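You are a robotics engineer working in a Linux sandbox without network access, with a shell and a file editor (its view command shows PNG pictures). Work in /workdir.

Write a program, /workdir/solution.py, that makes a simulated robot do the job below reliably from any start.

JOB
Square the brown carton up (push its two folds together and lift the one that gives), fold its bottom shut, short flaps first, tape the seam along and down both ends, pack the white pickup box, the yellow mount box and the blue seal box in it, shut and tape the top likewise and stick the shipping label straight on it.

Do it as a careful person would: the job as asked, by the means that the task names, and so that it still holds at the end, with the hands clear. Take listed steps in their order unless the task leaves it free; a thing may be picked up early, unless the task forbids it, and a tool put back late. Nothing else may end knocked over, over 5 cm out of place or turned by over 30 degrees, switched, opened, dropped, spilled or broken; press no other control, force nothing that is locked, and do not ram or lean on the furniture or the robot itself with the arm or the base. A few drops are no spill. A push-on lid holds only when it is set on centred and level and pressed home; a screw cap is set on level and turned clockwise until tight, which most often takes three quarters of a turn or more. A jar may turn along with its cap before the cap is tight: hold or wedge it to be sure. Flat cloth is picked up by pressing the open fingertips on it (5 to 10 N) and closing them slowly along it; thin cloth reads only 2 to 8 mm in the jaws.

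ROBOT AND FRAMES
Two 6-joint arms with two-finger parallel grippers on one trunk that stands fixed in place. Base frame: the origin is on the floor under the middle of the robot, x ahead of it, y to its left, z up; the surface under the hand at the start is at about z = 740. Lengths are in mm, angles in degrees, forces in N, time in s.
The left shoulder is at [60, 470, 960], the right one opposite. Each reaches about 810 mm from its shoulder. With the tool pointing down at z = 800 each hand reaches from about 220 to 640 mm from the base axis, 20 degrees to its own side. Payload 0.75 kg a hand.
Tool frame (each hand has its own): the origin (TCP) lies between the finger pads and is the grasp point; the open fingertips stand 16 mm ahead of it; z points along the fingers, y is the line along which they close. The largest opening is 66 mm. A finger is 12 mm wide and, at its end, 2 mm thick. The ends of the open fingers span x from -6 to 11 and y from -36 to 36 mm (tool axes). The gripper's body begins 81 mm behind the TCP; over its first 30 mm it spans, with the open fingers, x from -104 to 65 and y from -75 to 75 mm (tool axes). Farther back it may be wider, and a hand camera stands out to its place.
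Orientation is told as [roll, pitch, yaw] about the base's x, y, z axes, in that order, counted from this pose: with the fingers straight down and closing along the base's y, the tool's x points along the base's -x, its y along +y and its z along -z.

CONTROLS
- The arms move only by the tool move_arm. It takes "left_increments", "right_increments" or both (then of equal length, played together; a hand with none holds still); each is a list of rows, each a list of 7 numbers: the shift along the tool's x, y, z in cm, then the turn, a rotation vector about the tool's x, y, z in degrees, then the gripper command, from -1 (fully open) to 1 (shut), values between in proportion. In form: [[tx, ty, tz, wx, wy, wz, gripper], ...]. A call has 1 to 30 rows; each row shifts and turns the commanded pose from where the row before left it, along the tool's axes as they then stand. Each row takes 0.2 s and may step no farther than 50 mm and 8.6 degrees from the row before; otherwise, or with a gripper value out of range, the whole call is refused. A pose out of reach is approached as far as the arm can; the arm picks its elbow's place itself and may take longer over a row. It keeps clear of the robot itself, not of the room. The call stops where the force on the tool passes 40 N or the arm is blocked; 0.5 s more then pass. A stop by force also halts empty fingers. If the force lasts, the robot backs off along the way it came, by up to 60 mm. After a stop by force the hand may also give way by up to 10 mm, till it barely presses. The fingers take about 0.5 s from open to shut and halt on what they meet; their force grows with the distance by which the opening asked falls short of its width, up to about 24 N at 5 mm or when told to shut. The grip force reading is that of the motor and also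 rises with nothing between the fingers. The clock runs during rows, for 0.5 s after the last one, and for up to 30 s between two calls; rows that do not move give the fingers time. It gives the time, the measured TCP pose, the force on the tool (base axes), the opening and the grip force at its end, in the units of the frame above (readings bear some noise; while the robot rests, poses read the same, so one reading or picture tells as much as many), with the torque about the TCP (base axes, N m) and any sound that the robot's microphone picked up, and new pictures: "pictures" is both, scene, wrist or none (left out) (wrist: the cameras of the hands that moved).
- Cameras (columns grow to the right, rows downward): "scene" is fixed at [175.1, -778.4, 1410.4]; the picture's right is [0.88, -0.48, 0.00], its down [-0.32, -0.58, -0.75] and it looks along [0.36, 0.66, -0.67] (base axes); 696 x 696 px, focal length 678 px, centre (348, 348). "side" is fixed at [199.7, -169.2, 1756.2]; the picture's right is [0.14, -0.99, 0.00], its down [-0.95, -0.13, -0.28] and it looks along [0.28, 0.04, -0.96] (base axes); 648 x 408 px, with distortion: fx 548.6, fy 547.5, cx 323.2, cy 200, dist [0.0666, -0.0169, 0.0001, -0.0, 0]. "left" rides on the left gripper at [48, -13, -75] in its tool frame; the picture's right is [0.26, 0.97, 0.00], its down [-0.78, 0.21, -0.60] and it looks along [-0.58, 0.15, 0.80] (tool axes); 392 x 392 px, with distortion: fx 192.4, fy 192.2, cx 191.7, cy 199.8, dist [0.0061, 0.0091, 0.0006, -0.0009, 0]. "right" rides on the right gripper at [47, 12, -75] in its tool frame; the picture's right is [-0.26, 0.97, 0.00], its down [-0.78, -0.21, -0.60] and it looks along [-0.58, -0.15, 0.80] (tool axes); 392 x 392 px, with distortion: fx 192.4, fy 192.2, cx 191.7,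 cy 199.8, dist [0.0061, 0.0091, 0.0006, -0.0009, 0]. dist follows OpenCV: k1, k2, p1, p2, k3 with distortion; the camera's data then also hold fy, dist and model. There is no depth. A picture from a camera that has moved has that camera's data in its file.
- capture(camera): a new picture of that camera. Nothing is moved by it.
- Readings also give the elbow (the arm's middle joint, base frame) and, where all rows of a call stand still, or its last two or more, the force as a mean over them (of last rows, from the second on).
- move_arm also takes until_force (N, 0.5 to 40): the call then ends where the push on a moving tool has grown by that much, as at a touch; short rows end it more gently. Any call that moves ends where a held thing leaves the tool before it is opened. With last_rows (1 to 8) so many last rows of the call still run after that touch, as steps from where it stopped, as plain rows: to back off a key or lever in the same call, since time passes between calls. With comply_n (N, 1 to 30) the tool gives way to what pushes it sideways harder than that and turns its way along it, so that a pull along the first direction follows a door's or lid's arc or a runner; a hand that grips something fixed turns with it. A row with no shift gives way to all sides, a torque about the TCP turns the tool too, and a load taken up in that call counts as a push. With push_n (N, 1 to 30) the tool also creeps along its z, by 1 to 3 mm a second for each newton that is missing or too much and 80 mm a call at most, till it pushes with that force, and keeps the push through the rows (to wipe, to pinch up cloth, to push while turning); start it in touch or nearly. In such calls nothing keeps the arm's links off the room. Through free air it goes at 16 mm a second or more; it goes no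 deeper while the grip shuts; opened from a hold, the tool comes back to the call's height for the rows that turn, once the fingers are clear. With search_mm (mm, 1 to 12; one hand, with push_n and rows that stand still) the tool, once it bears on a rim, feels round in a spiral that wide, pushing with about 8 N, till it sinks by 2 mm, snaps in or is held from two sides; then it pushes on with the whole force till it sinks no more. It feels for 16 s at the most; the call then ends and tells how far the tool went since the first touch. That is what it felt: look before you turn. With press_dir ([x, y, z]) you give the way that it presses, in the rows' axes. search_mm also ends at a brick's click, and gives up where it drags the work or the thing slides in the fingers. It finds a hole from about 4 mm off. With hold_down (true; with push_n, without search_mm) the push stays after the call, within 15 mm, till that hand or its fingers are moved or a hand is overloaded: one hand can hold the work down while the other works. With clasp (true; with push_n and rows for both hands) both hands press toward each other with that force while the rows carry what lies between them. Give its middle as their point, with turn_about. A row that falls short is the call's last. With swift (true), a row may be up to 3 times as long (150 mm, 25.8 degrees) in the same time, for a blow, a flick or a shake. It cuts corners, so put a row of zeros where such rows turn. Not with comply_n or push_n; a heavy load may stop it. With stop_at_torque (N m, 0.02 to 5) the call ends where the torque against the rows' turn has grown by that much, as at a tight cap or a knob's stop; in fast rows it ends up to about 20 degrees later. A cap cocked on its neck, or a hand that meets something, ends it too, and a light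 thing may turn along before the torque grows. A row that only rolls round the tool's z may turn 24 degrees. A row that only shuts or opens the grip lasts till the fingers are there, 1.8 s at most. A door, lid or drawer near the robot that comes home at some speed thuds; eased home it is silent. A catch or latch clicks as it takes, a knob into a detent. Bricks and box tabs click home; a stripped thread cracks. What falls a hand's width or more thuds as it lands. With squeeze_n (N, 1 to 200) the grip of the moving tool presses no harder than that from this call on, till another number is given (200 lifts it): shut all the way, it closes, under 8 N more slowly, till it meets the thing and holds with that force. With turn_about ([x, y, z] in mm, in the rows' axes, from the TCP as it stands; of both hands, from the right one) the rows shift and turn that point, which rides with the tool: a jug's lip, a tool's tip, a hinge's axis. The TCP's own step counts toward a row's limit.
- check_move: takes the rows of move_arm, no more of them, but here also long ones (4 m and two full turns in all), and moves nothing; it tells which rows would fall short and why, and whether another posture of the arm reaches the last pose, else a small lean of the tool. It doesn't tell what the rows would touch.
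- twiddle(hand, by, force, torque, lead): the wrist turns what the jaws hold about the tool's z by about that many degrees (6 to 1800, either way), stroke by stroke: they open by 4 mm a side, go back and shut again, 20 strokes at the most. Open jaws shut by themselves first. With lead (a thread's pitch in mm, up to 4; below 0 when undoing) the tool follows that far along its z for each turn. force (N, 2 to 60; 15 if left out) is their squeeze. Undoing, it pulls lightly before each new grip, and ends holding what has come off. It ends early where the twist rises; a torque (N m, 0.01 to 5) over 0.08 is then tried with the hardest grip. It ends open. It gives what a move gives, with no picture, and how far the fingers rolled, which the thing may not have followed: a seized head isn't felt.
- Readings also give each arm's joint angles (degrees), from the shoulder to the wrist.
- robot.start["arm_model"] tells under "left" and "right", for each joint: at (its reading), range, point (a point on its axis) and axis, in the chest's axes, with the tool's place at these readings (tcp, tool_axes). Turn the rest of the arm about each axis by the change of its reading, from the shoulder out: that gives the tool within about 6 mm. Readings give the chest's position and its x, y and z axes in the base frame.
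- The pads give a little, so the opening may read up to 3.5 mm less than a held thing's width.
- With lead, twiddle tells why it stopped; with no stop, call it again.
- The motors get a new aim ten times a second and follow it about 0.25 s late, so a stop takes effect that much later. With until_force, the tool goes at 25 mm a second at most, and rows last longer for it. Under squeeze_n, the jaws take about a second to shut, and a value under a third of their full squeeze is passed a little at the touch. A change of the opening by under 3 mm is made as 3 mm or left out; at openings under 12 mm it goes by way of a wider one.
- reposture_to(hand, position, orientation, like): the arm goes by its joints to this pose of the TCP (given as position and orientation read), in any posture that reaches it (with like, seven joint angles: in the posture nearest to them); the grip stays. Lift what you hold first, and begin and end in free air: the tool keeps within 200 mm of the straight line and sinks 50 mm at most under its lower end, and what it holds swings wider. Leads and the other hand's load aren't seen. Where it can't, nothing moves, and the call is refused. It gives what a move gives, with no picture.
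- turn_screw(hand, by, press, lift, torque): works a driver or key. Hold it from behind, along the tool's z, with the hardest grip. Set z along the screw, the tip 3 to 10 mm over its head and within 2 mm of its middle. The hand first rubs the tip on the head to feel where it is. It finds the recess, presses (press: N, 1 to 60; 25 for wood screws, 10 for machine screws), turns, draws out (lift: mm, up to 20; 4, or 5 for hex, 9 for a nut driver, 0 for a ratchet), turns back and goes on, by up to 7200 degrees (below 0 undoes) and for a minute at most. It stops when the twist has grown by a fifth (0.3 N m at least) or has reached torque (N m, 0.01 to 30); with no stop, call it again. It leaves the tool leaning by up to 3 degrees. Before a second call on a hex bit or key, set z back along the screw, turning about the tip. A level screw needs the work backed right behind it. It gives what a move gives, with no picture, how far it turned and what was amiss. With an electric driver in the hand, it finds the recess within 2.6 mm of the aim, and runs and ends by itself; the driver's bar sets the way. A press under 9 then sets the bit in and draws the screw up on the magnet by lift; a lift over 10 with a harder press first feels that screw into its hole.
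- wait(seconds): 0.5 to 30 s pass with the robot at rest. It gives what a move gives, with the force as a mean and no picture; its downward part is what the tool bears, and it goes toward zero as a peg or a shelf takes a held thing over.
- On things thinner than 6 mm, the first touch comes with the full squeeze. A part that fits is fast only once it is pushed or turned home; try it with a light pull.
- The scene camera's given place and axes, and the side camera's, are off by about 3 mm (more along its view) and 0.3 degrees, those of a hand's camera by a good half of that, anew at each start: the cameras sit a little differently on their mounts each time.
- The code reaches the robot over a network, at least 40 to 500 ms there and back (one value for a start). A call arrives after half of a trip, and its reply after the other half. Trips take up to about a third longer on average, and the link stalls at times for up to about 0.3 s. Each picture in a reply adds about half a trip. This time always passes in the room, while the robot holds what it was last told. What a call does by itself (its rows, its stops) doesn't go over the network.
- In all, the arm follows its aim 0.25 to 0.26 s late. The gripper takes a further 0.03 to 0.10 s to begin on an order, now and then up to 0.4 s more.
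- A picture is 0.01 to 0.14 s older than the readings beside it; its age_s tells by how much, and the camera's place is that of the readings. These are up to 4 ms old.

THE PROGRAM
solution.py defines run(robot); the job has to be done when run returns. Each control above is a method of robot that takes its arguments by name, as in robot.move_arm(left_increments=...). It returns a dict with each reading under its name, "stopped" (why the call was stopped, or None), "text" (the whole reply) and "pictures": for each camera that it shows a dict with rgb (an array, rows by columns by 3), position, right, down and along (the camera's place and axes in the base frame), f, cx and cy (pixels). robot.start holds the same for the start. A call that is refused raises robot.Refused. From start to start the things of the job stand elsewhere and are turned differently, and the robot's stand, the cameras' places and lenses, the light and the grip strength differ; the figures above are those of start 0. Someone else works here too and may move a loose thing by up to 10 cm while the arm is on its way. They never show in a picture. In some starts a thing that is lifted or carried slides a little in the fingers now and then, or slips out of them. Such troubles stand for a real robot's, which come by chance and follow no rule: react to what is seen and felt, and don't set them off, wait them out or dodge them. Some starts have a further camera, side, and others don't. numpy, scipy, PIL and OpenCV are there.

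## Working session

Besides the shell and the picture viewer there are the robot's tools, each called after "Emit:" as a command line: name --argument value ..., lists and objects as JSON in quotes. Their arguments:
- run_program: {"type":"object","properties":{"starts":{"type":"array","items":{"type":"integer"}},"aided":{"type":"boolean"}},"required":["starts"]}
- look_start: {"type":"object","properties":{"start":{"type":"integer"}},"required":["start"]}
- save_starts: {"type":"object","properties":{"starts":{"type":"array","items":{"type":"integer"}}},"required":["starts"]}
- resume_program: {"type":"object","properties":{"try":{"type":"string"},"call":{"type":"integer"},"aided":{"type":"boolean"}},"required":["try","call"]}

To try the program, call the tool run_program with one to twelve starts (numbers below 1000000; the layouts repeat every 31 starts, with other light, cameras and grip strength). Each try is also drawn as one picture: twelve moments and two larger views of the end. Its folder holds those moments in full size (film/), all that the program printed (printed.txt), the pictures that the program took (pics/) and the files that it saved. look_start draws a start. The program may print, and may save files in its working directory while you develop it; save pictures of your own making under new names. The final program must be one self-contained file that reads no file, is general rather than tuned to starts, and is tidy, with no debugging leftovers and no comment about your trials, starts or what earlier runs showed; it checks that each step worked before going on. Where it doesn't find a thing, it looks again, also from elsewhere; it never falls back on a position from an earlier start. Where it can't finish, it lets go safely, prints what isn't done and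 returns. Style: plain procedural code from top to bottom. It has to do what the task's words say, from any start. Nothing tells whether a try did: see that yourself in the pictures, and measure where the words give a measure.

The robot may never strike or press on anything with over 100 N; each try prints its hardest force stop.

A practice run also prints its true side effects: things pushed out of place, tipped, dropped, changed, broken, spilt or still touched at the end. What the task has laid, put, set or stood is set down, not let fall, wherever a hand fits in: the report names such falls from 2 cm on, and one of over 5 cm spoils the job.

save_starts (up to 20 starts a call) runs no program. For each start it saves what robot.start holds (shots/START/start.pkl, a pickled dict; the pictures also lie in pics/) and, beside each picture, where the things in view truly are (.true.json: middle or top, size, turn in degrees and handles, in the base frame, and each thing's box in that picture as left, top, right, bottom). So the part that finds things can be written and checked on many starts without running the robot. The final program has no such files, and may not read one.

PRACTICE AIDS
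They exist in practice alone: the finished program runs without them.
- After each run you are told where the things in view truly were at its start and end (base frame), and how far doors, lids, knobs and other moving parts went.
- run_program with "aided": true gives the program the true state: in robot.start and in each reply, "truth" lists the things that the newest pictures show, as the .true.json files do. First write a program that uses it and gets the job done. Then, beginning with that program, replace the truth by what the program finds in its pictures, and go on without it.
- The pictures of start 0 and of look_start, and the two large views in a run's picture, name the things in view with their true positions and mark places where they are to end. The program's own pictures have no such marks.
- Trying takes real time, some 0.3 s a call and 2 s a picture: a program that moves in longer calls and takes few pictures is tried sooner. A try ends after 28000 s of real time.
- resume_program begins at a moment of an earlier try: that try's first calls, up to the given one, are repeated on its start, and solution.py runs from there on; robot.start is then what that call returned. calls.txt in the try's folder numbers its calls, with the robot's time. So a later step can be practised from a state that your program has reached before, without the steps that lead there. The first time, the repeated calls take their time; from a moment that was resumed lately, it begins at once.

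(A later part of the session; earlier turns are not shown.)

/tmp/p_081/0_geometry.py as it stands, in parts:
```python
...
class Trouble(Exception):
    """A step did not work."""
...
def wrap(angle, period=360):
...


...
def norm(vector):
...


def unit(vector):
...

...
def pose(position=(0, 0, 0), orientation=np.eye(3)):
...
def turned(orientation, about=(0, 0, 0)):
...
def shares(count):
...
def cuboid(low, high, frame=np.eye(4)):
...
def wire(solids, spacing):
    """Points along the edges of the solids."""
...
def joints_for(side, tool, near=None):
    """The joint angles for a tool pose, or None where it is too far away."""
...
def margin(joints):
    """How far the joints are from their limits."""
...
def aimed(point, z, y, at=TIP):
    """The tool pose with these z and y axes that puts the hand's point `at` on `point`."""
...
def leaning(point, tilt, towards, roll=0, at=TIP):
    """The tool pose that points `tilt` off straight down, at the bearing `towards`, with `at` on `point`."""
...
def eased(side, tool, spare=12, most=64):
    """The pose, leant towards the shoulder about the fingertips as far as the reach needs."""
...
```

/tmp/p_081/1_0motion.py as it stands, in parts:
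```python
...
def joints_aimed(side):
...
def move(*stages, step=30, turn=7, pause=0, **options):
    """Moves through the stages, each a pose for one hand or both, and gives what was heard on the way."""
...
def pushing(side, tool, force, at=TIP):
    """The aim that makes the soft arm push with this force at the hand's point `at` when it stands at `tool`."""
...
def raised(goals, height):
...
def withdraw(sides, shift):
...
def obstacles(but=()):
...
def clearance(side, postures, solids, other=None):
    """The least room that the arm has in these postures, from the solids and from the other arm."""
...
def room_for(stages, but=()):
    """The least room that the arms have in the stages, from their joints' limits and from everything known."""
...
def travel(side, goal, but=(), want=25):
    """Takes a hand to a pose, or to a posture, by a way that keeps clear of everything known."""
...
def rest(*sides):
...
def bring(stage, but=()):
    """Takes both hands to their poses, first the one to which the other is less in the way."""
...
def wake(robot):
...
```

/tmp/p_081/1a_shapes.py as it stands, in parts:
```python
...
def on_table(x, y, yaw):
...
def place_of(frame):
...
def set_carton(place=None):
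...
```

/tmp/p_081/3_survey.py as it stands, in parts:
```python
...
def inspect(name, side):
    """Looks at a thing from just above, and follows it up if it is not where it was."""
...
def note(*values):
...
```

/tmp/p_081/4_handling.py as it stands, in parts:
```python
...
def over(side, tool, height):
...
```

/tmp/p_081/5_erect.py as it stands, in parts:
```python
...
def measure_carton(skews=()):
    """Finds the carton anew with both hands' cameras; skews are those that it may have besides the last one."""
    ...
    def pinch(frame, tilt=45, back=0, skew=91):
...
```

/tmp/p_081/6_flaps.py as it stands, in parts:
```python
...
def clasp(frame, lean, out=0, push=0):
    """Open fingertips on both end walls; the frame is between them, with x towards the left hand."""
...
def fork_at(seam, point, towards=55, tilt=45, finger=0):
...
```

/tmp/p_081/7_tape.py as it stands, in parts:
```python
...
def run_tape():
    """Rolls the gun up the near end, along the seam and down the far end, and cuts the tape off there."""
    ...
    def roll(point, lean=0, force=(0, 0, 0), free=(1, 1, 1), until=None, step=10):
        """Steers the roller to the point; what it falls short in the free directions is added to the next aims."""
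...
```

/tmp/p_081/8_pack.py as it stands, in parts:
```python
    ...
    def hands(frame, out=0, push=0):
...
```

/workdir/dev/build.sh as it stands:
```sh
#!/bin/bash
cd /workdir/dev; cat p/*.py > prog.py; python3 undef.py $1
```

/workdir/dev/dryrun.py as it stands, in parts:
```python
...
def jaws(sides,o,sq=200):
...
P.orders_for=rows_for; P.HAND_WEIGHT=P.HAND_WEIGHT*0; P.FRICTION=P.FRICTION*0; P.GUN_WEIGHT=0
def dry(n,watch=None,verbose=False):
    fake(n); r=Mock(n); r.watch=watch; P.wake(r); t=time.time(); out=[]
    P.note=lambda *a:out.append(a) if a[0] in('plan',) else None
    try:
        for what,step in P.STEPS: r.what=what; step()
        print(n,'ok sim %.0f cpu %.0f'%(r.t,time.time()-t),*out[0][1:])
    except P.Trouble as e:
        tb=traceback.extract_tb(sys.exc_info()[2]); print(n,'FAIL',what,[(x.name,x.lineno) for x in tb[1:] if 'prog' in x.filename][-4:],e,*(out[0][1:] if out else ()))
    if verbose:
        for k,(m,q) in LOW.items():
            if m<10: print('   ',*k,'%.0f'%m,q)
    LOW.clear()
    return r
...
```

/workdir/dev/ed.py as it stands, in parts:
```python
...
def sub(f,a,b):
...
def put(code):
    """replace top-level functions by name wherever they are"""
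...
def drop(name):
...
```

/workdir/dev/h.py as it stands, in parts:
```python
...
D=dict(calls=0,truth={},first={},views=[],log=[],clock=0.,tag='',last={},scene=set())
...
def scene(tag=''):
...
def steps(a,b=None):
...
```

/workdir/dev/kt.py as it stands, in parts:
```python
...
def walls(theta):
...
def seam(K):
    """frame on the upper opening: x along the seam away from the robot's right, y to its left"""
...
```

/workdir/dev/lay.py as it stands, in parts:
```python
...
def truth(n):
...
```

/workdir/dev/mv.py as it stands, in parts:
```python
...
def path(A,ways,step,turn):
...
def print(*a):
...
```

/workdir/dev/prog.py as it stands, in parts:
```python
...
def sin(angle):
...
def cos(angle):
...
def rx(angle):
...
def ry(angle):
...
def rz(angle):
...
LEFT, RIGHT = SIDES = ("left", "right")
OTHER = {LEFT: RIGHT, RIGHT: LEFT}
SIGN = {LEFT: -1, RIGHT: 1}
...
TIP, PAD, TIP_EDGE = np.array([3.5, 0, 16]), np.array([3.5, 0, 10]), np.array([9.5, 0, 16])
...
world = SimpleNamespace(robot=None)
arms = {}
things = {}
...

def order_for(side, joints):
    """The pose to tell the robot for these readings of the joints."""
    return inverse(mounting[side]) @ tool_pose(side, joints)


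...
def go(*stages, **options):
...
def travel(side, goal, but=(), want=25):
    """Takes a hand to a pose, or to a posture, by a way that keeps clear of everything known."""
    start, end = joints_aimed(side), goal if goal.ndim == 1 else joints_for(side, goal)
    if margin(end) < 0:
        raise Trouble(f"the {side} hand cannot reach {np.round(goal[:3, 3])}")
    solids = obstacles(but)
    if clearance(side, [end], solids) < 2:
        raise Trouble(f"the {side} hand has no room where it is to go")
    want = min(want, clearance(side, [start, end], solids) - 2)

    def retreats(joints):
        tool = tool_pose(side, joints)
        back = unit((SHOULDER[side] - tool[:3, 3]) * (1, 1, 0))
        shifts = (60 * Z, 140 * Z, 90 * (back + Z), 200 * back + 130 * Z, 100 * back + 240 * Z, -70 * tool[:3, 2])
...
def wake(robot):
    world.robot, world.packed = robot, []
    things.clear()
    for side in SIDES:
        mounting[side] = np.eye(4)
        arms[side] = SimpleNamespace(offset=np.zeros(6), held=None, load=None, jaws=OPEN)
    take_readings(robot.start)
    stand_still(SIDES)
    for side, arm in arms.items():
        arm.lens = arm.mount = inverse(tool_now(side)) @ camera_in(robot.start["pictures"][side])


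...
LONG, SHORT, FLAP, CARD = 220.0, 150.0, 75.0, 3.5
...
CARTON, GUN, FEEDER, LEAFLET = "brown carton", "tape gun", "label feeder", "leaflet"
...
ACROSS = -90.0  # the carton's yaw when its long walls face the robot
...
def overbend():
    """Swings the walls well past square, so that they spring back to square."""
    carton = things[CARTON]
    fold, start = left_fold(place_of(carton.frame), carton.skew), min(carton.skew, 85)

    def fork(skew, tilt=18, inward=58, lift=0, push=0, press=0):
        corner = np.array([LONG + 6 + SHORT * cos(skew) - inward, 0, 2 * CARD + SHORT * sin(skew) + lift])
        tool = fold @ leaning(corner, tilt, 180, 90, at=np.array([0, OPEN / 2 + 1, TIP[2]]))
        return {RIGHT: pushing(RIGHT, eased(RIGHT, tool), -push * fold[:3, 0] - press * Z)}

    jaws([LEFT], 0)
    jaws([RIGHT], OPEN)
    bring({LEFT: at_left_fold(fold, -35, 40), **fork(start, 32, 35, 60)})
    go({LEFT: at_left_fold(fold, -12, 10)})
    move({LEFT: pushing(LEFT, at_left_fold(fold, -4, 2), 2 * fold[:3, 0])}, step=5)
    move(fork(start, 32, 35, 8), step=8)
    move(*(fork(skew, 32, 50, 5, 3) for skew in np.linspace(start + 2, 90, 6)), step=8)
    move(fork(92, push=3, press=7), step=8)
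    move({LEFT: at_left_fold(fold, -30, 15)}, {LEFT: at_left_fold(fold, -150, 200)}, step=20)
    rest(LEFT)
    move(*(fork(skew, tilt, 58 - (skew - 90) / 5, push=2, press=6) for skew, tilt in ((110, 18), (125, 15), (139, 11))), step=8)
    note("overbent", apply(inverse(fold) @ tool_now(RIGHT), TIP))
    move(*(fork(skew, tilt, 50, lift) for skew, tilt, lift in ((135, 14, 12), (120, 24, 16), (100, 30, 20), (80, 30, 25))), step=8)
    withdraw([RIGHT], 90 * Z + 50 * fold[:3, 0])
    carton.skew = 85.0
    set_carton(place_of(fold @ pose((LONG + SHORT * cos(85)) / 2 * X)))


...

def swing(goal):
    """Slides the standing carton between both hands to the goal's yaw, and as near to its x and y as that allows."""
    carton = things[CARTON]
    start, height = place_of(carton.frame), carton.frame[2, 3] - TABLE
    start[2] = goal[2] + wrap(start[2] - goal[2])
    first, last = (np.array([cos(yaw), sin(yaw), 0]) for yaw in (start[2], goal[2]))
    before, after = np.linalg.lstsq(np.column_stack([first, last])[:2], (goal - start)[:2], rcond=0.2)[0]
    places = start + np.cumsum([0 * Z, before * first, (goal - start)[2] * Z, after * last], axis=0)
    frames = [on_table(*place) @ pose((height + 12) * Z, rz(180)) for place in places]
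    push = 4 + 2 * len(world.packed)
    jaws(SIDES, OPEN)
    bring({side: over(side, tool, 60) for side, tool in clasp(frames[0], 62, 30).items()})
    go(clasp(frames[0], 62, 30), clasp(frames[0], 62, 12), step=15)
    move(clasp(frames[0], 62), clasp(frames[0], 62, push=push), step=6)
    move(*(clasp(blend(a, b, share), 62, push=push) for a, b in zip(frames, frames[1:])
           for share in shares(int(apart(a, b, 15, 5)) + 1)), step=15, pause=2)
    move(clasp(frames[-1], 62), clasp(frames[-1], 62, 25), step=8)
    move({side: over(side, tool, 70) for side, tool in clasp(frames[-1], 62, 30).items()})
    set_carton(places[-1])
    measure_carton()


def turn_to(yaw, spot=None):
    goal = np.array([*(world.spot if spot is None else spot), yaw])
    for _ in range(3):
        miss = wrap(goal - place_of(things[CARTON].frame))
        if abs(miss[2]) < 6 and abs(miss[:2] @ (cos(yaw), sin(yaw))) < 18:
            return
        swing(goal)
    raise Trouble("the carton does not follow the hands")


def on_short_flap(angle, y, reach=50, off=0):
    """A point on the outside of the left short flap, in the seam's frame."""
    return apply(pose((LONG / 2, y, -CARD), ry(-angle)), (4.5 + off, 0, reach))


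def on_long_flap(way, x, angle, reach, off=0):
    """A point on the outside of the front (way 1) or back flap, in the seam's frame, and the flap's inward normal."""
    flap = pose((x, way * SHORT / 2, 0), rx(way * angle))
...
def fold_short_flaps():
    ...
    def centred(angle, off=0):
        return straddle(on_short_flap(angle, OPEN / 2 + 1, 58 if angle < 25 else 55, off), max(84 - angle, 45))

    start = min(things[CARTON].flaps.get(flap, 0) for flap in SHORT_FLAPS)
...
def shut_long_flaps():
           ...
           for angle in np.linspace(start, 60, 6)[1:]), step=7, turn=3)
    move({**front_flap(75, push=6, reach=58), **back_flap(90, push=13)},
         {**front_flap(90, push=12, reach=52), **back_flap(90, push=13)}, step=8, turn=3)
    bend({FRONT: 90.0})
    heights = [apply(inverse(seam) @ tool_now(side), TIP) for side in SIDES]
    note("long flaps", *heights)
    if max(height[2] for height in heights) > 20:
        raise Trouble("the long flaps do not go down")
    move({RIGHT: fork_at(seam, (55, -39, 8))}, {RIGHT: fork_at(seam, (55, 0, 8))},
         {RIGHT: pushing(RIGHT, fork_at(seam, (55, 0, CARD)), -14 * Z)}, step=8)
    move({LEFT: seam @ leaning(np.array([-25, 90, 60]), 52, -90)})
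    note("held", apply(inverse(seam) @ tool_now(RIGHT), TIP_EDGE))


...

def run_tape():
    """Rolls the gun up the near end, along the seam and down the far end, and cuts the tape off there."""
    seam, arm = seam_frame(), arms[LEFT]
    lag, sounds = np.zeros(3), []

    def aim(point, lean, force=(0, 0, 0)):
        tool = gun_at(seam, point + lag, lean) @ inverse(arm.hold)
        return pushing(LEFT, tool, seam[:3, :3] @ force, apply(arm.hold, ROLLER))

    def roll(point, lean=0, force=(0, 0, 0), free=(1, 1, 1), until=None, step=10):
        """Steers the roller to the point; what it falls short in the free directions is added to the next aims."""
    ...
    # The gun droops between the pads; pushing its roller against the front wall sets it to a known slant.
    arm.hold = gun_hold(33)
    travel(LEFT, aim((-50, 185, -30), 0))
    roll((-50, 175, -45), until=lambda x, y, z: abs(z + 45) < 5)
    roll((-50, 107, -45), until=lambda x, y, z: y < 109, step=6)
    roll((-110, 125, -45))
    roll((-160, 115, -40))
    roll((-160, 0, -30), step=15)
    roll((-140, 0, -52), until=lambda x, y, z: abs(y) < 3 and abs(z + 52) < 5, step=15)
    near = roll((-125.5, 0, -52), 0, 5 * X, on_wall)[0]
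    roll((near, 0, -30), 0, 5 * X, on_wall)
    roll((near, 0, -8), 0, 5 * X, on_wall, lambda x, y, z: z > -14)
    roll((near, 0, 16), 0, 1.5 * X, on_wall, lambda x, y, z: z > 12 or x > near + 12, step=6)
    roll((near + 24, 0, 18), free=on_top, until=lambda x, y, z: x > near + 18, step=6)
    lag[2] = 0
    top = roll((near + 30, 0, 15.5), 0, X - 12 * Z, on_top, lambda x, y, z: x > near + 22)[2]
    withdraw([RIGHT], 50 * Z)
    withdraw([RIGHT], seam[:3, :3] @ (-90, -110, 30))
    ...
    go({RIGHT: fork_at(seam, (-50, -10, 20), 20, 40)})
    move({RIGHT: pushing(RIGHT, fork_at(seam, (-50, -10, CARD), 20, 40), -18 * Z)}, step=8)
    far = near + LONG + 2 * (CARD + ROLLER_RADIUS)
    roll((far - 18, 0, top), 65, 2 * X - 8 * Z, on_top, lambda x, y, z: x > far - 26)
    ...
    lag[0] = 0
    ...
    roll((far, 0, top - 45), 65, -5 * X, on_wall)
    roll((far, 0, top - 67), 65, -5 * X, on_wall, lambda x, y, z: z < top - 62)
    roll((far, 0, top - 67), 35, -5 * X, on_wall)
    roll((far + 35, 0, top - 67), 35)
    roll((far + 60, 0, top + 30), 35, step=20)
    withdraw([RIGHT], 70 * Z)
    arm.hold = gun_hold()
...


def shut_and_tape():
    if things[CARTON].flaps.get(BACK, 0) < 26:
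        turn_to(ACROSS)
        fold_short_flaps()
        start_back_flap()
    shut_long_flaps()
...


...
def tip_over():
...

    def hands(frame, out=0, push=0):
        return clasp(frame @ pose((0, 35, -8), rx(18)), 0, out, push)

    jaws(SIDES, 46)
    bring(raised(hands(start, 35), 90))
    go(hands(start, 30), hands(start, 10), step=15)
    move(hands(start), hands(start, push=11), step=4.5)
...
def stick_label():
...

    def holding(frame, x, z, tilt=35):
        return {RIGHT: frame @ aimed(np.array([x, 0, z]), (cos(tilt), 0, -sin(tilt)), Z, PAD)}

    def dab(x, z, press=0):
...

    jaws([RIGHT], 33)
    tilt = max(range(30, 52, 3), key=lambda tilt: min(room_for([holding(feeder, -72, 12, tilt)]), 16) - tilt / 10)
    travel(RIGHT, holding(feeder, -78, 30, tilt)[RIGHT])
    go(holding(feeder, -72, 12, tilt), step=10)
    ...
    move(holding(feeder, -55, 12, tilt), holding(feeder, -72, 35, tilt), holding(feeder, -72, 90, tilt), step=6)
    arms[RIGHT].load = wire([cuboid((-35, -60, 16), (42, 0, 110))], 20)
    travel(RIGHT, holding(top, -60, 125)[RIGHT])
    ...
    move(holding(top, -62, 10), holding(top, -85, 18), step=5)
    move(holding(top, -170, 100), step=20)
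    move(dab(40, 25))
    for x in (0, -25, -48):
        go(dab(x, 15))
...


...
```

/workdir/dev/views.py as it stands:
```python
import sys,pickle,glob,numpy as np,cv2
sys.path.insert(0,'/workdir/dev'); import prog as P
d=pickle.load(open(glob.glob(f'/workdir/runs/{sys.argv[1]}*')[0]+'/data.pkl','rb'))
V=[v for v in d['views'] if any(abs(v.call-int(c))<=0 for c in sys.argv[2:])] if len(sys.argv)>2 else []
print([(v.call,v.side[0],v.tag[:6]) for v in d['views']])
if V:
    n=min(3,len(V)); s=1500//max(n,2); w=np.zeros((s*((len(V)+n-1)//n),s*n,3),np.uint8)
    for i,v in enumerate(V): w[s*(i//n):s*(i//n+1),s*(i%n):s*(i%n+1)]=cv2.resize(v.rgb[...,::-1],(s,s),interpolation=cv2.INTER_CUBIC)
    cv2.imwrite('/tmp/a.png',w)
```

View /tmp/a.png

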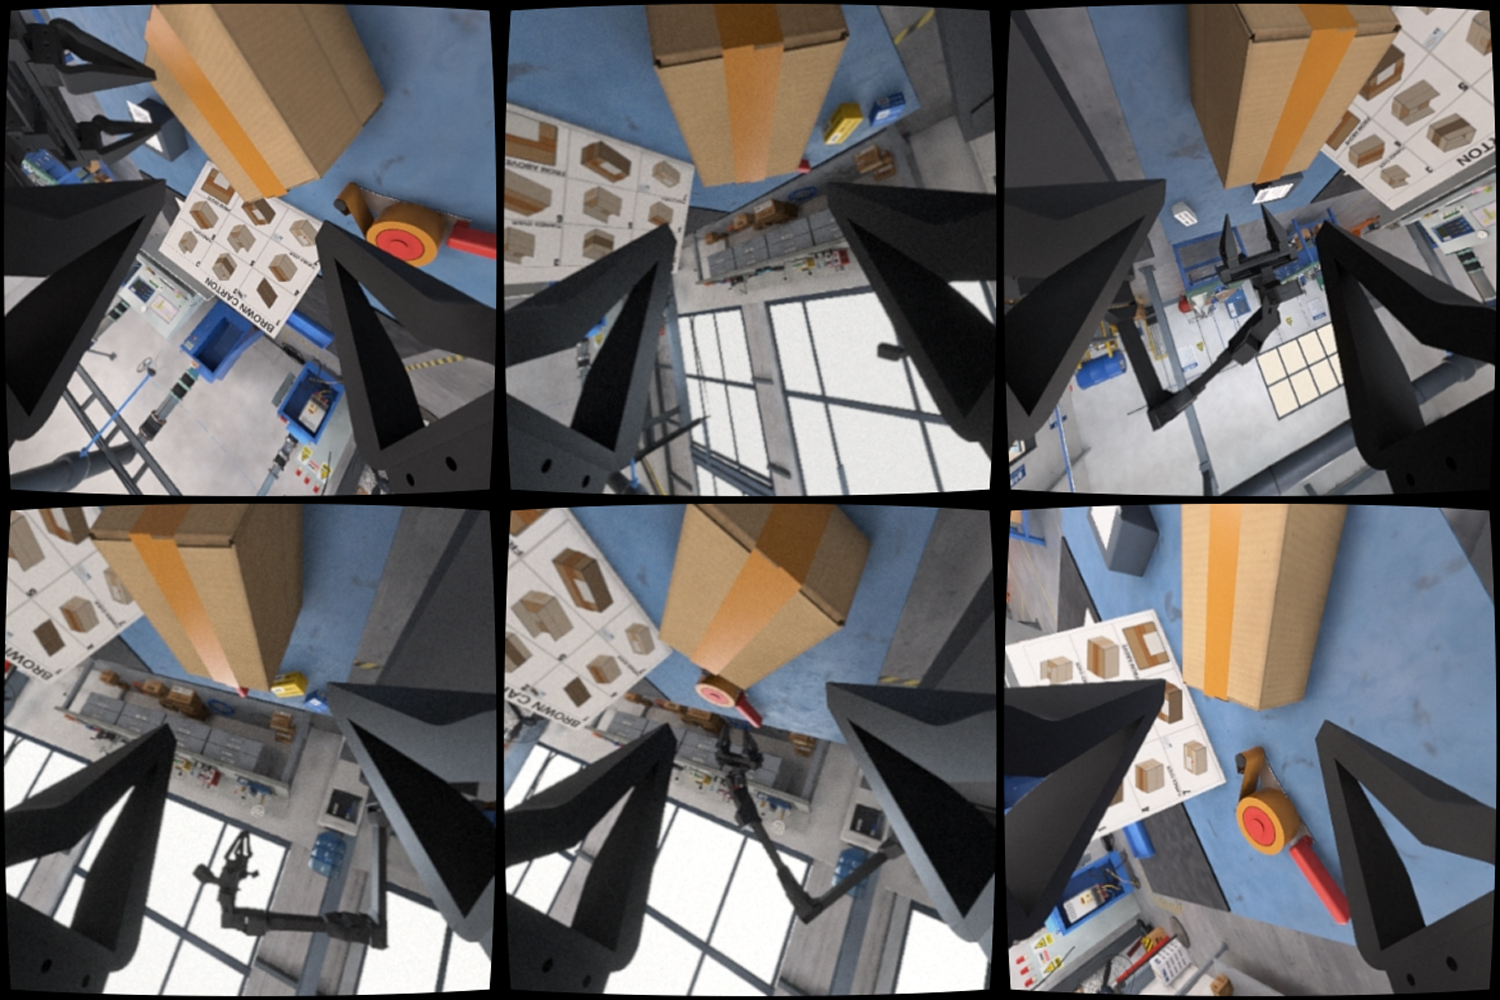

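```bash
cd /workdir/dev; cat > /tmp/e.py <<'E'
from ed import *
drop('clasp')
put('''
def swing(goal):
    """Slides the standing carton to an x, y and yaw, with the fingers astride two opposite upright edges."""
    carton = things[CARTON]
    start = place_of(carton.frame)
    start[2] = goal[2] + wrap(start[2] - goal[2])
    corner = np.array([LONG + SHORT * cos(carton.skew), SHORT * sin(carton.skew), 0]) / 2 + (CARD, CARD, 0)
    squeeze = 1 + 2 * world.seams + len(world.packed)

    def astride(share, lean, out=0, push=0):
        frame, at, stage = on_table(*start + (goal - start) * share) @ pose(62 * Z, rz(180)), TIP - 6 * X, {}
        for side in SIDES:
            inward = SIGN[side] * unit((1, 1, 0))
            tool = frame @ aimed((21 - out) * inward - SIGN[side] * corner, cos(lean) * inward - sin(lean) * Z,
                                 np.cross(Z, inward), at)
            stage[side] = pushing(side, tool, SIGN[side] * push * frame[:3, :3] @ unit(corner), at) if push else tool
        return stage

    lean = max((42, 50, 34), key=lambda lean: min(room_for([astride(0, lean, 35), astride(1, lean, 35)], [CARTON]), 20))
    jaws(SIDES, 42)
    bring(raised(astride(0, lean, 45), 50))
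    go(astride(0, lean, 35), astride(0, lean, 14), step=15)
    move(astride(0, lean), astride(0, lean, push=squeeze), step=6)
    count = int(norm((goal - start) * (1, 1, 3)) / 15) + 1
    move(*(astride(share, lean, push=squeeze) for share in shares(count)), step=15, pause=2)
    move(astride(1, lean), astride(1, lean, 35), step=8)
    move(raised(astride(1, lean, 45), 60))
    set_carton(goal)
    measure_carton()


def turn_to(yaw, spot=None):
    goal = np.array([*(world.spot if spot is None else spot), yaw])
    for attempt in range(4):
        if (np.abs(wrap(goal - place_of(things[CARTON].frame))) < np.array([25, 18, 6]) + 2 * attempt).all():
            return
        swing(goal)
    raise Trouble("the carton does not follow the hands")
''')
sub('8_pack','''    def hands(frame, out=0, push=0):
        return clasp(frame @ pose((0, 35, -8), rx(18)), 0, out, push)
''','''    def hands(frame, out=0, push=0):
        """Open fingertips on both end walls."""
        frame = frame @ pose((0, 35, -8), rx(18))
        stage = {side: frame @ aimed(-way * (LONG / 2 + CARD + out) * X, way * X, way * Y) for side, way in SIGN.items()}
        return {side: pushing(side, stage[side], way * push * frame[:3, 0]) for side, way in SIGN.items()}
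''')
sub('8_pack','''    turn_to(ACROSS)
    rest(LEFT)
    inspect(FEEDER''','''    rest(LEFT)
    inspect(FEEDER''')
sub('1_0','world.robot, world.packed = robot, []','world.robot, world.packed, world.seams = robot, [], 0')
sub('7_tape','''    run_tape()
    put(''','''    run_tape()
    world.seams += 1
    put(''')
sub('6_flaps','''    move({RIGHT: fork_at(seam, (55, -39, 8))}, {RIGHT: fork_at(seam, (55, 0, 8))},
         {RIGHT: pushing(RIGHT, fork_at(seam, (55, 0, CARD)), -14 * Z)}, step=8)
    move({LEFT: seam @ leaning(np.array([-25, 90, 60]), 52, -90)})
''','''    move({RIGHT: fork_at(seam, (55, -39, 8))}, {RIGHT: pushing(RIGHT, fork_at(seam, (55, 0, 8)), 3 * seam[:3, 1])},
         {RIGHT: pushing(RIGHT, fork_at(seam, (55, 0, CARD)), -14 * Z)}, step=8)
    move(*({LEFT: seam @ leaning(np.array(point), 52, -90)} for point in ((-15, 26, 20), (-25, 90, 60))), step=15)
''')
sub('7_tape','''    roll((-140, 0, -52), until=lambda x, y, z: abs(y) < 3 and abs(z + 52) < 5, step=15)
    near = roll((-125.5, 0, -52), 0, 5 * X, on_wall)[0]''','''    roll((-140, 0, -58), until=lambda x, y, z: abs(y) < 3 and abs(z + 58) < 5, step=15)
    near = roll((-125.5, 0, -58), 0, 5 * X, on_wall)[0]''')
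sub('7_tape','''    roll((far, 0, top - 67), 65, -5 * X, on_wall, lambda x, y, z: z < top - 62)
    roll((far, 0, top - 67), 35, -5 * X, on_wall)
    roll((far + 35, 0, top - 67), 35)
''','''    roll((far, 0, -60), 65, -5 * X, on_wall, lambda x, y, z: z < -55)
    roll((far, 0, -60), 35, -5 * X, on_wall)
    roll((far + 35, 0, -60), 35)
''')
E
PYTHONPATH=. python3 /tmp/e.py; ./build.sh; python3 dryrun.py 10; ./dall
```

```text
   joints left [  52.   19.  130.  174.    9. -175.]
10 FAIL turn it over [('turn_to', 1456), ('swing', 1444), ('move', 329), ('orders_for', 298)] the left hand cannot reach [324. 122. 813.] 227 [378.   3.] [ 392. -182.  -87.] [ 405. -105.  -90.] 0
    swing left -0 [  52.   19.  130.  174.    9. -175.]
   joints left [  48.   21.  135.  177.   24. -178.]
0 FAIL turn it over [('turn_to', 1456), ('swing', 1444), ('move', 329), ('orders_for', 298)] the left hand cannot reach [349. 144. 811.] 328 [413.  29.] [ 520. -142.  -75.] [428. -75. -90.] 0
   joints left [  56.   19.  130.  202.   10. -197.]
1 FAIL turn it over [('turn_to', 1456), ('swing', 1444), ('move', 329), ('orders_for', 298)] the left hand cannot reach [315. 117. 813.] 250 [378.   3.] [ 459. -174.  -70.] [405. -90. -90.] 25
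   joints left [  52.   19.  130.  174.    9. -175.]
4 FAIL turn it over [('turn_to', 1456), ('swing', 1444), ('move', 329), ('orders_for', 298)] the left hand cannot reach [324. 122. 813.] 250 [378.   3.] [ 448. -114. -112.] [405.   0. -90.] 0
   joints left [  52.   19.  130.  174.    9. -175.]
5 FAIL turn it over [('turn_to', 1456), ('swing', 1444), ('move', 329), ('orders_for', 298)] the left hand cannot reach [324. 122. 813.] 250 [378.   3.] [ 460. -150.  -90.] [405. -90. -90.] 25
   joints left [  52.   19.  130.  174.    9. -175.]
7 FAIL turn it over [('turn_to', 1456), ('swing', 1444), ('move', 329), ('orders_for', 298)] the left hand cannot reach [324. 122. 813.] 283 [378.   3.] [460.   0. -90.] [405.  15. -90.] 25
   joints left [  48.   21.  135.  175.   24. -177.]
8 FAIL turn it over [('turn_to', 1456), ('swing', 1444), ('move', 329), ('orders_for', 298)] the left hand cannot reach [350. 144. 811.] 328 [413.  29.] [456. -37. -80.] [ 428. -105.  -90.] 0
   joints left [  52.   19.  130.  174.    9. -175.]
9 FAIL turn it over [('turn_to', 1456), ('swing', 1444), ('move', 329), ('orders_for', 298)] the left hand cannot reach [324. 122. 813.] 240 [378.   3.] [405. -76. -88.] [405. -15. -90.] 25
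   joints left [  52.   19.  130.  174.    9. -175.]
10 FAIL turn it over [('turn_to', 1456), ('swing', 1444), ('move', 329), ('orders_for', 298)] the left hand cannot reach [324. 122. 813.] 227 [378.   3.] [ 392. -182.  -87.] [ 405. -105.  -90.] 0
   joints left [  52.   19.  130.  174.    9. -175.]
11 FAIL turn it over [('turn_to', 1456), ('swing', 1444), ('move', 329), ('orders_for', 298)] the left hand cannot reach [324. 122. 813.] 250 [378.   3.] [441. -48. -88.] [405. -45. -90.] 0
   joints left [  52.   19.  130.  174.    9. -175.]
12 FAIL turn it over [('turn_to', 1456), ('swing', 1444), ('move', 329), ('orders_for', 298)] the left hand cannot reach [324. 122. 813.] 223 [378.   3.] [ 388.  -64. -112.] [405. -60. -90.] 0
   joints left [  52.   19.  130.  174.    9. -175.]
15 FAIL turn it over [('turn_to', 1456), ('swing', 1444), ('move', 329), ('orders_for', 298)] the left hand cannot reach [324. 122. 813.] 131 [378.   3.] [ 296. -142.  -95.] [405. -30. -90.] 0
   joints left [  52.   19.  130.  174.    9. -175.]
16 FAIL turn it over [('turn_to', 1456), ('swing', 1444), ('move', 329), ('orders_for', 298)] the left hand cannot reach [324. 122. 813.] 250 [378.   3.] [ 500. -147.  -78.] [ 405. -105.  -90.] 0
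   joints left [  56.   19.  130.  202.   10. -197.]
20 FAIL turn it over [('turn_to', 1456), ('swing', 1444), ('move', 329), ('orders_for', 298)] the left hand cannot reach [315. 117. 813.] 181 [378.   3.] [ 346. -117.  -74.] [420.  30. -90.] 0
   joints left [  52.   19.  130.  174.    9. -175.]
21 FAIL turn it over [('turn_to', 1456), ('swing', 1444), ('move', 329), ('orders_for', 298)] the left hand cannot reach [324. 122. 813.] 209 [378.   3.] [ 374. -219. -179.] [405. -30. -90.] 0
   joints left [  52.   19.  130.  174.    9. -175.]
22 FAIL turn it over [('turn_to', 1456), ('swing', 1444), ('move', 329), ('orders_for', 298)] the left hand cannot reach [324. 122. 813.] 226 [378.   3.] [ 391. -134.  -81.] [405. -15. -90.] 0
   joints left [  52.   19.  130.  174.    9. -175.]
23 FAIL turn it over [('turn_to', 1456), ('swing', 1444), ('move', 329), ('orders_for', 298)] the left hand cannot reach [324. 122. 813.] 250 [378.   3.] [ 444.  -74. -112.] [ 405. -105.  -90.] 0
   joints left [  52.   19.  130.  174.    9. -175.]
24 FAIL turn it over [('turn_to', 1456), ('swing', 1444), ('move', 329), ('orders_for', 298)] the left hand cannot reach [324. 122. 813.] 121 [378.   3.] [ 286. -175.  -84.] [405. -45. -90.] 0
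   joints left [  52.   19.  130.  174.    9. -175.]
25 FAIL turn it over [('turn_to', 1456), ('swing', 1444), ('move', 329), ('orders_for', 298)] the left hand cannot reach [324. 122. 813.] 249 [378.   3.] [ 414. -237.  -71.] [405. -90. -90.] 0
   joints left [  52.   19.  130.  174.    9. -175.]
26 FAIL turn it over [('turn_to', 1456), ('swing', 1444), ('move', 329), ('orders_for', 298)] the left hand cannot reach [324. 122. 813.] 280 [378.   3.] [458. -36. -90.] [405.  15. -90.] 25
   joints left [  56.   19.  130.  202.   10. -197.]
28 FAIL turn it over [('turn_to', 1456), ('swing', 1444), ('move', 329), ('orders_for', 298)] the left hand cannot reach [315. 117. 813.] 250 [378.   3.] [ 416. -223.  -85.] [ 405. -105.  -90.] 0
   joints left [  52.   19.  130.  174.    9. -175.]
30 FAIL turn it over [('turn_to', 1456), ('swing', 1444), ('move', 329), ('orders_for', 298)] the left hand cannot reach [324. 122. 813.] 285 [378.   3.] [ 460. -200.  -90.] [ 405. -105.  -90.] 0
```

```bash
cd /workdir/dev; cat > /tmp/e.py <<'E'
from ed import *
put('''
def posture_for(side, tool, near=None):
    joints = joints_for(side, tool, near)
    if margin(joints) < 0:
        raise Trouble(f"the {side} hand cannot reach {np.round(tool[:3, 3])}")
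    return joints
''') if 0 else None
sub('1_0','''def order_for(side, joints):''','''def posture_for(side, tool, near=None):
    joints = joints_for(side, tool, near)
    if margin(joints) < 0:
        raise Trouble(f"the {side} hand cannot reach {np.round(tool[:3, 3])}")
    return joints


def order_for(side, joints):''')
sub('1_0','''    start, end = joints_aimed(side), goal if goal.ndim == 1 else joints_for(side, goal)
    if margin(end) < 0:
        raise Trouble(f"the {side} hand cannot reach {np.round(goal[:3, 3])}")
''','''    start, end = joints_aimed(side), goal if goal.ndim == 1 else posture_for(side, goal)
''')
put('''
def bring(stage, later=None):
    """Takes both hands to their poses, with the wrists turned as suits a later stage, and the freer hand first."""
    postures = {side: posture_for(side, tool, later and posture_for(side, later[side])) for side, tool in stage.items()}
    for side in sorted(stage, key=lambda side: -clearance(side, [postures[side]], [])):
        if clearance(side, [postures[side]], []) < 25:
            rest(OTHER[side])
        travel(side, postures[side])
''')
sub('6_flaps','(42, 50, 34)','(34, 42, 26)')
sub('6_flaps','bring(raised(astride(0, lean, 45), 50))','bring(raised(astride(0, lean, 45), 50), astride(0.5, lean))')
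E
PYTHONPATH=. python3 /tmp/e.py; ./build.sh; python3 dryrun.py 10; ./dall | cut -c1-190
```

```text
   joints right [ 62.   8. 115. -78.  15. 177.]
10 FAIL stick the label on [('stick_label', 1805), ('go', 393), ('move', 336), ('orders_for', 305)] the right hand cannot reach [340. -40. 970.] 227 [378.   3.] [ 392. -182.  -87.] [ 405. -105.  -90.] 0
    travel right 1 [ 63.   6. 116. -74.  15. 174.]
    travel left 3 [ 59. -12. 140.  66.  -0. -51.]
    swing right 9 [  24.   61.   50.   44.   90. -119.]
    stick_label right -2 [ 62.   8. 115. -78.  15. 177.]
0 FAIL turn it over [('turn_to', 1462), ('swing', 1450), ('move', 336), ('orders_for', 305)] the right hand cannot reach [487. -81. 809.] 328 [413.  29.] [ 520. -142.  -75.] [428. -75. -90.]
   joints right [ 62.   8. 115. -78.  15. 177.]
1 FAIL stick the label on [('stick_label', 1805), ('go', 393), ('move', 336), ('orders_for', 305)] the right hand cannot reach [340. -40. 970.] 250 [378.   3.] [ 459. -174.  -70.] [405. -90.
   joints right [ 62.   8. 115. -78.  15. 177.]
4 FAIL stick the label on [('stick_label', 1805), ('go', 393), ('move', 336), ('orders_for', 305)] the right hand cannot reach [340. -40. 970.] 250 [378.   3.] [ 448. -114. -112.] [405.   0.
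   joints right [ 62.   8. 115. -78.  15. 177.]
5 FAIL stick the label on [('stick_label', 1805), ('go', 393), ('move', 336), ('orders_for', 305)] the right hand cannot reach [340. -40. 970.] 250 [378.   3.] [ 460. -150.  -90.] [405. -90.
   joints right [ 62.   8. 115. -78.  15. 177.]
7 FAIL stick the label on [('stick_label', 1805), ('go', 393), ('move', 336), ('orders_for', 305)] the right hand cannot reach [340. -40. 970.] 283 [378.   3.] [460.   0. -90.] [405.  15. -9
8 FAIL turn it over [('turn_to', 1462), ('swing', 1450), ('move', 336), ('orders_for', 305)] the right hand cannot reach [487. -81. 809.] 328 [413.  29.] [456. -37. -80.] [ 428. -105.  -90.]
   joints right [ 62.   8. 115. -78.  15. 177.]
9 FAIL stick the label on [('stick_label', 1805), ('go', 393), ('move', 336), ('orders_for', 305)] the right hand cannot reach [340. -40. 970.] 240 [378.   3.] [405. -76. -88.] [405. -15. -9
   joints right [ 62.   8. 115. -78.  15. 177.]
10 FAIL stick the label on [('stick_label', 1805), ('go', 393), ('move', 336), ('orders_for', 305)] the right hand cannot reach [340. -40. 970.] 227 [378.   3.] [ 392. -182.  -87.] [ 405. -1
   joints right [ 62.   8. 115. -78.  15. 177.]
11 FAIL stick the label on [('stick_label', 1805), ('go', 393), ('move', 336), ('orders_for', 305)] the right hand cannot reach [340. -40. 970.] 250 [378.   3.] [441. -48. -88.] [405. -45. -
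   joints right [ 62.   8. 115. -78.  15. 177.]
12 FAIL stick the label on [('stick_label', 1805), ('go', 393), ('move', 336), ('orders_for', 305)] the right hand cannot reach [340. -40. 970.] 223 [378.   3.] [ 388.  -64. -112.] [405. -60
   joints right [ 62.   8. 115. -78.  15. 177.]
15 FAIL stick the label on [('stick_label', 1805), ('go', 393), ('move', 336), ('orders_for', 305)] the right hand cannot reach [340. -40. 970.] 131 [378.   3.] [ 296. -142.  -95.] [405. -30
   joints right [ 62.   8. 115. -78.  15. 177.]
16 FAIL stick the label on [('stick_label', 1805), ('go', 393), ('move', 336), ('orders_for', 305)] the right hand cannot reach [340. -40. 970.] 250 [378.   3.] [ 500. -147.  -78.] [ 405. -1
20 FAIL shut and tape its top [('shut_and_tape', 1677), ('fold_short_flaps', 1496), ('bring', 511), ('travel', 469)] the right hand has no room where it is to go 181 [378.   3.] [ 346. -117.
   joints right [ 62.   8. 115. -78.  15. 177.]
21 FAIL stick the label on [('stick_label', 1805), ('go', 393), ('move', 336), ('orders_for', 305)] the right hand cannot reach [340. -40. 970.] 209 [378.   3.] [ 374. -219. -179.] [405. -30
   joints right [ 62.   8. 115. -78.  15. 177.]
22 FAIL stick the label on [('stick_label', 1805), ('go', 393), ('move', 336), ('orders_for', 305)] the right hand cannot reach [340. -40. 970.] 226 [378.   3.] [ 391. -134.  -81.] [405. -15
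   joints right [ 62.   8. 115. -78.  15. 177.]
23 FAIL stick the label on [('stick_label', 1805), ('go', 393), ('move', 336), ('orders_for', 305)] the right hand cannot reach [340. -40. 970.] 250 [378.   3.] [ 444.  -74. -112.] [ 405. -1
   joints right [ 62.   8. 115. -78.  15. 177.]
24 FAIL stick the label on [('stick_label', 1805), ('go', 393), ('move', 336), ('orders_for', 305)] the right hand cannot reach [340. -40. 970.] 121 [378.   3.] [ 286. -175.  -84.] [405. -45
   joints right [ 62.   8. 115. -78.  15. 177.]
25 FAIL stick the label on [('stick_label', 1805), ('go', 393), ('move', 336), ('orders_for', 305)] the right hand cannot reach [340. -40. 970.] 249 [378.   3.] [ 414. -237.  -71.] [405. -90
   joints right [ 62.   8. 115. -78.  15. 177.]
26 FAIL stick the label on [('stick_label', 1805), ('go', 393), ('move', 336), ('orders_for', 305)] the right hand cannot reach [340. -40. 970.] 280 [378.   3.] [458. -36. -90.] [405.  15. -
   joints right [ 62.   8. 115. -78.  15. 177.]
28 FAIL stick the label on [('stick_label', 1805), ('go', 393), ('move', 336), ('orders_for', 305)] the right hand cannot reach [340. -40. 970.] 250 [378.   3.] [ 416. -223.  -85.] [ 405. -1
   joints right [ 62.   8. 115. -78.  15. 177.]
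30 FAIL stick the label on [('stick_label', 1805), ('go', 393), ('move', 336), ('orders_for', 305)] the right hand cannot reach [340. -40. 970.] 285 [378.   3.] [ 460. -200.  -90.] [ 405. -1
```

```bash
cd /workdir/dev; cat > dall <<'E'
#!/bin/bash
cd /workdir/dev; (python3 dryrun.py 0 1 4 5 7 8 9 10 11 12 15 > /tmp/a.txt & python3 dryrun.py 16 20 21 22 23 24 25 26 28 30 > /tmp/b.txt; wait; cat /tmp/a.txt /tmp/b.txt) > /tmp/c.txt; echo ok: $(grep " ok " /tmp/c.txt | cut -d' ' -f1); grep FAIL /tmp/c.txt | cut -c1-200 | head -6
E
cat > /tmp/e.py <<'E'
from ed import *
sub('8_pack','''    rest(LEFT)
    inspect(FEEDER''','''    turn_to(ACROSS)
    rest(LEFT)
    inspect(FEEDER''')
put('''
def swing(goal):
    """Slides the standing carton to an x, y and yaw, with the fingers astride two opposite upright edges."""
    carton = things[CARTON]
    start = place_of(carton.frame)
    start[2] = goal[2] + wrap(start[2] - goal[2])
    corner = np.array([LONG + SHORT * cos(carton.skew), SHORT * sin(carton.skew), 0]) / 2 + (CARD, CARD, 0)
    squeeze, at = 1 + 2 * world.seams + len(world.packed), TIP - 6 * X

    def finger(side, share, lean, out, push=0):
        frame, inward = on_table(*start + (goal - start) * share) @ pose(62 * Z, rz(180)), SIGN[side] * unit((1, 1, 0))
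        tool = frame @ aimed((21 - out) * inward - SIGN[side] * corner, cos(lean) * inward - sin(lean) * Z,
                             np.cross(Z, inward), at)
        return pushing(side, tool, SIGN[side] * push * frame[:3, :3] @ unit(corner), at) if push else tool

    def astride(share, out=0, push=0):
        return {side: finger(side, share, leans[side], out, push) for side in SIDES}

    def room(side, lean):
        return min(20, room_for([{side: finger(side, share, lean, 45)} for share in (0, 1)], [CARTON]))

    leans = {side: max(choice, key=lambda lean: room(side, lean)) for side, choice in ((LEFT, (34, 42, 26)), (RIGHT, (50, 58)))}
    jaws(SIDES, 42)
    bring(raised(astride(0, 45), 50), astride(0.5))
    go(astride(0, 35), astride(0, 14), step=15)
    move(astride(0), astride(0, push=squeeze), step=6)
    move(*(astride(share, push=squeeze) for share in shares(int(norm((goal - start) * (1, 1, 3)) / 15) + 1)), step=15, pause=2)
    move(astride(1), astride(1, 35), step=8)
    move(raised(astride(1, 45), 60))
    set_carton(goal)
    measure_carton()
''')
E
PYTHONPATH=. python3 /tmp/e.py; ./build.sh; python3 dryrun.py 10; ./dall; python3 -c "
import lay,prog as P,numpy as np
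np.set_printoptions(suppress=True,precision=0)
for n in (20,26,7):
    T=lay.truth(n); print(n,[(k,P.place_of(lay.frame(T,k))) for k in lay.NAMES if lay.frame(T,k) is not None])"
```

```text
10 ok sim 1376 cpu 15 227 [378.   3.] [ 392. -182.  -87.] [ 405. -105.  -90.] 0
    travel right 3 [ 16.  13. 119.  33.   0.  55.]
    travel left 3 [ 60.  -7. 138.  26.   0. -18.]
ok: 1 4 5 7 9 10 11 12 15 16 21 22 23 24 25 26 28 30
0 FAIL turn it over [('turn_to', 1464), ('swing', 1452), ('move', 336), ('orders_for', 305)] the left hand cannot reach [349. 144. 811.] 328 [413.  29.] [ 520. -142.  -75.] [428. -75. -90.] 0
8 FAIL turn it over [('turn_to', 1464), ('swing', 1452), ('move', 336), ('orders_for', 305)] the left hand cannot reach [350. 144. 811.] 328 [413.  29.] [456. -37. -80.] [ 428. -105.  -90.] 0
20 FAIL shut and tape its top [('shut_and_tape', 1679), ('fold_short_flaps', 1498), ('bring', 511), ('travel', 469)] the right hand has no room where it is to go 181 [378.   3.] [ 346. -117.  -74.] [4
20 [('label feeder', array([ 366., -390.,   13.])), ('tape gun', array([456., 269., -78.])), ('white box', array([ 343., -509.,    0.])), ('yellow box', array([245., 324.,  91.])), ('blue box', array([241., 217.,  30.])), ('leaflet', array([622.,  -6., -13.]))]
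26 [('label feeder', array([ 490., -350.,    0.])), ('tape gun', array([524., 331., -80.])), ('white box', array([ 380., -408.,   44.])), ('yellow box', array([368., 284., -10.])), ('blue box', array([388., 191., 168.]))]
7 [('label feeder', array([ 490., -300.,    0.])), ('tape gun', array([524., 381., -80.])), ('white box', array([ 398., -383.,  113.])), ('yellow box', array([371., 434.,  31.])), ('blue box', array([345., 225., -74.]))]
```

```bash
cd /workdir/dev; cat > /tmp/e.py <<'E'
from ed import *
put('''
def posture_for(side, tool, later=()):
    """The posture for a pose, with the wrist turned so that the later poses keep the joints off their limits."""
    def room(joints):
        least = margin(joints)
        for pose_ahead in later:
            joints = joints_for(side, eased(side, pose_ahead, 2), joints)
            least = min(least, margin(joints))
        return min(least, 25)

    joints = joints_for(side, tool)
    if joints is not None:
        joints = max(joints, wrap(joints * (1, 1, 1, 1, -1, 1) + (0, 0, 0, 180, 0, 180)), key=room)
    if margin(joints) < 0:
        raise Trouble(f"the {side} hand cannot reach {np.round(tool[:3, 3])}")
    return joints


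def bring(stage, *later):
    """Takes both hands to their poses, with the wrists turned as suits the later stages, and the freer hand first."""
    postures = {side: posture_for(side, tool, [ahead[side] for ahead in later]) for side, tool in stage.items()}
    for side in sorted(stage, key=lambda side: -clearance(side, [postures[side]], [])):
        if clearance(side, [postures[side]], []) < 25:
            rest(OTHER[side])
        travel(side, postures[side])
''')
sub('6_flaps','bring(raised(astride(0, 45), 50), astride(0.5))','bring(raised(astride(0, 45), 50), *map(astride, np.linspace(0, 1, 7)))')
E
PYTHONPATH=. python3 /tmp/e.py; ./build.sh
python3 - <<'E'
s=open('/workdir/dev/dryrun.py').read()
s=s.replace("def dry(n,","""_t=P.travel
def travel(side,goal,*a,**k):
    try: return _t(side,goal,*a,**k)
    except P.Trouble as e:
        if 'no room' in str(e) or 'no free way' in str(e):
            end=goal if goal.ndim==1 else P.joints_for(side,goal); al=list(P.FIXTURES)+list(P.things)
            raise P.Trouble(str(e)[:22]+str({n[:6]:round(c) for n in al+['other'] for c in [P.clearance(side,[end],P.obstacles([m for m in al if m!=n]))] if c<15}))
        raise
P.travel=travel
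def dry(n,""")
open('/workdir/dev/dryrun.py','w').write(s)
E
python3 dryrun.py 0 8 20 | cut -c1-250
```

```text
0 FAIL shut and tape its top [('turn_to', 1474), ('swing', 1459), ('bring', 517), ('posture_for', 299)] the right hand cannot reach [ 516. -110.  864.] 328 [413.  29.] [ 520. -142.  -75.] [428. -75. -90.] 0
8 FAIL shut and tape its top [('turn_to', 1474), ('swing', 1459), ('bring', 517), ('posture_for', 299)] the right hand cannot reach [ 516. -110.  864.] 328 [413.  29.] [456. -37. -80.] [ 428. -105.  -90.] 0
20 FAIL shut and tape its top [('shut_and_tape', 1689), ('fold_short_flaps', 1508), ('bring', 521)] the right hand has no {'label ': 1} 181 [378.   3.] [ 346. -117.  -74.] [420.  30. -90.] 0
```

```bash
cd /workdir/dev; cat > /tmp/e.py <<'E'
from ed import *
sub('6_flaps','''        return pushing(side, tool, SIGN[side] * push * frame[:3, :3] @ unit(corner), at) if push else tool
''','''        return pushing(side, eased(side, tool, 8), SIGN[side] * push * frame[:3, :3] @ unit(corner), at)
''')
sub('6_flaps','''    bring(raised(astride(0, 45), 50), *map''','''    bring({side: over(side, tool, 50) for side, tool in astride(0, 45).items()}, *map''')
sub('6_flaps','''    move(raised(astride(1, 45), 60))
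''','''    withdraw(SIDES, 60 * Z)
''')
sub('6_flaps','(RIGHT, (50, 58))','(RIGHT, (56, 48))')
sub('6_flaps','''58 if angle < 25 else 55, off), max(84 - angle, 45))''','''58 if angle < 25 else 55, off),
                        np.clip(84 - angle, 45, 64 if world.seams else 84))''')
E
PYTHONPATH=. python3 /tmp/e.py; ./build.sh; ./dall; python3 dryrun.py 0
```

```text
ok: 0 1 4 5 7 8 9 10 11 12 15 16 21 22 23 24 25 26 28 30
20 FAIL stick the label on [('stick_label', 1813), ('go', 403), ('move', 346), ('orders_for', 315)] the right hand cannot reach [ 307. -407.  826.] 181 [378.   3.] [ 346. -117.  -74.] [420.  30. -90.]
0 ok sim 1456 cpu 16 328 [413.  29.] [ 520. -142.  -75.] [428. -75. -90.] 0
    travel right 3 [ 53.  -0. 101. -81.   0.  77.]
    travel left 3 [ 55. -15. 144.  55.   0. -57.]
    stand_up right 5 [ 43.  56.  17.  15. 121.  48.]
    run_tape right 9 [  51.   16.   88. -166.  -38.  158.]
    swing right 3 [  30.   67.   32.   33.   91. -107.]
    pack right 0 [ 51.  70.  24.  11.  95. -39.]
    let_go right 0 [ 51.  70.  24.  11.  95. -39.]
```

```bash
cd /workdir/dev; cat > /tmp/e.py <<'E'
from ed import *
sub('8_pack','''    def holding(frame, x, z, tilt=35):
        return {RIGHT: frame @ aimed(np.array([x, 0, z]), (cos(tilt), 0, -sin(tilt)), Z, PAD)}
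''','''    def pinch(frame, x, z, tilt, aside):
        return {RIGHT: frame @ aimed(np.array([x, 0, z]), (cos(tilt), 0, -sin(tilt)), Z, PAD) @ turned(ry(aside), PAD)}

    def holding(frame, x, z, tilt=35):
        return pinch(frame, x, z, tilt, aside)

    def merit(tilt, aside):
        stages = [pinch(feeder, -72, z, tilt, aside) for z in (12, 90)] + [pinch(top, -49, z, 35, aside) for z in (25, 90)]
        return min(room_for(stages), 14) - tilt / 10 - abs(aside) / 10
''')
sub('8_pack','''    tilt = max(range(30, 52, 3), key=lambda tilt: min(room_for([holding(feeder, -72, 12, tilt)]), 16) - tilt / 10)
''','''    tilt, aside = max(product(range(30, 52, 4), range(-60, 61, 15)), key=lambda way: merit(*way))
    note("label way", tilt, aside, merit(tilt, aside))
''')
sub('8_pack','''wire([cuboid((-35, -60, 16), (42, 0, 110))], 20)''','''wire([cuboid((-35, -60, 16), (42, 0, 110), turned(ry(-aside), PAD))], 20)''')
sub('8_pack','''    move(holding(top, -170, 100), step=20)
''','''    move(holding(top, -170, 100), step=20)
    note("laid")
''')
sub('8_pack','''    arms[RIGHT].load = wire(''','''    note("peeled")
    arms[RIGHT].load = wire(''')
E
PYTHONPATH=. python3 /tmp/e.py; ./build.sh; sed -i "s/if a\[0\] in('plan',)/if a[0] in('plan','label way')/; s/time.time()-t),\*out\[0\]\[1:\])/time.time()-t),*out[0][1:],*out[-1][1:])/" dryrun.py; ./dall; grep " ok " /tmp/c.txt | awk '{print $1,$(NF-2),$(NF-1),int($NF)}' | tr '\n' ';'
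```

```text
ok: 0 1 4 5 7 8 9 10 11 12 15 16 20 21 22 23 24 25 26 28 30
0 30 0 3;1 30 0 3;4 30 0 3;5 30 0 3;7 30 0 3;8 30 0 3;9 30 0 3;10 30 0 3;11 30 0 3;12 30 0 3;15 30 0 3;16 30 0 3;20 50 0 1;21 42 0 2;22 30 0 3;23 30 0 3;24 30 0 3;25 30 0 3;26 30 0 3;28 30 0 3;30 30 0 3;
```

```bash
cd /workdir; cat > solution.py <<'E'
import sys; sys.path.insert(0,'/workdir/dev')
from h import *
@guard
def run(robot):
    D['scene']={P.CARTON,'held','packed','peeled','laid','overbent','back flap'}
    P.wake(robot); steps(0); scene('end')
E
```

```text
(no output)
```

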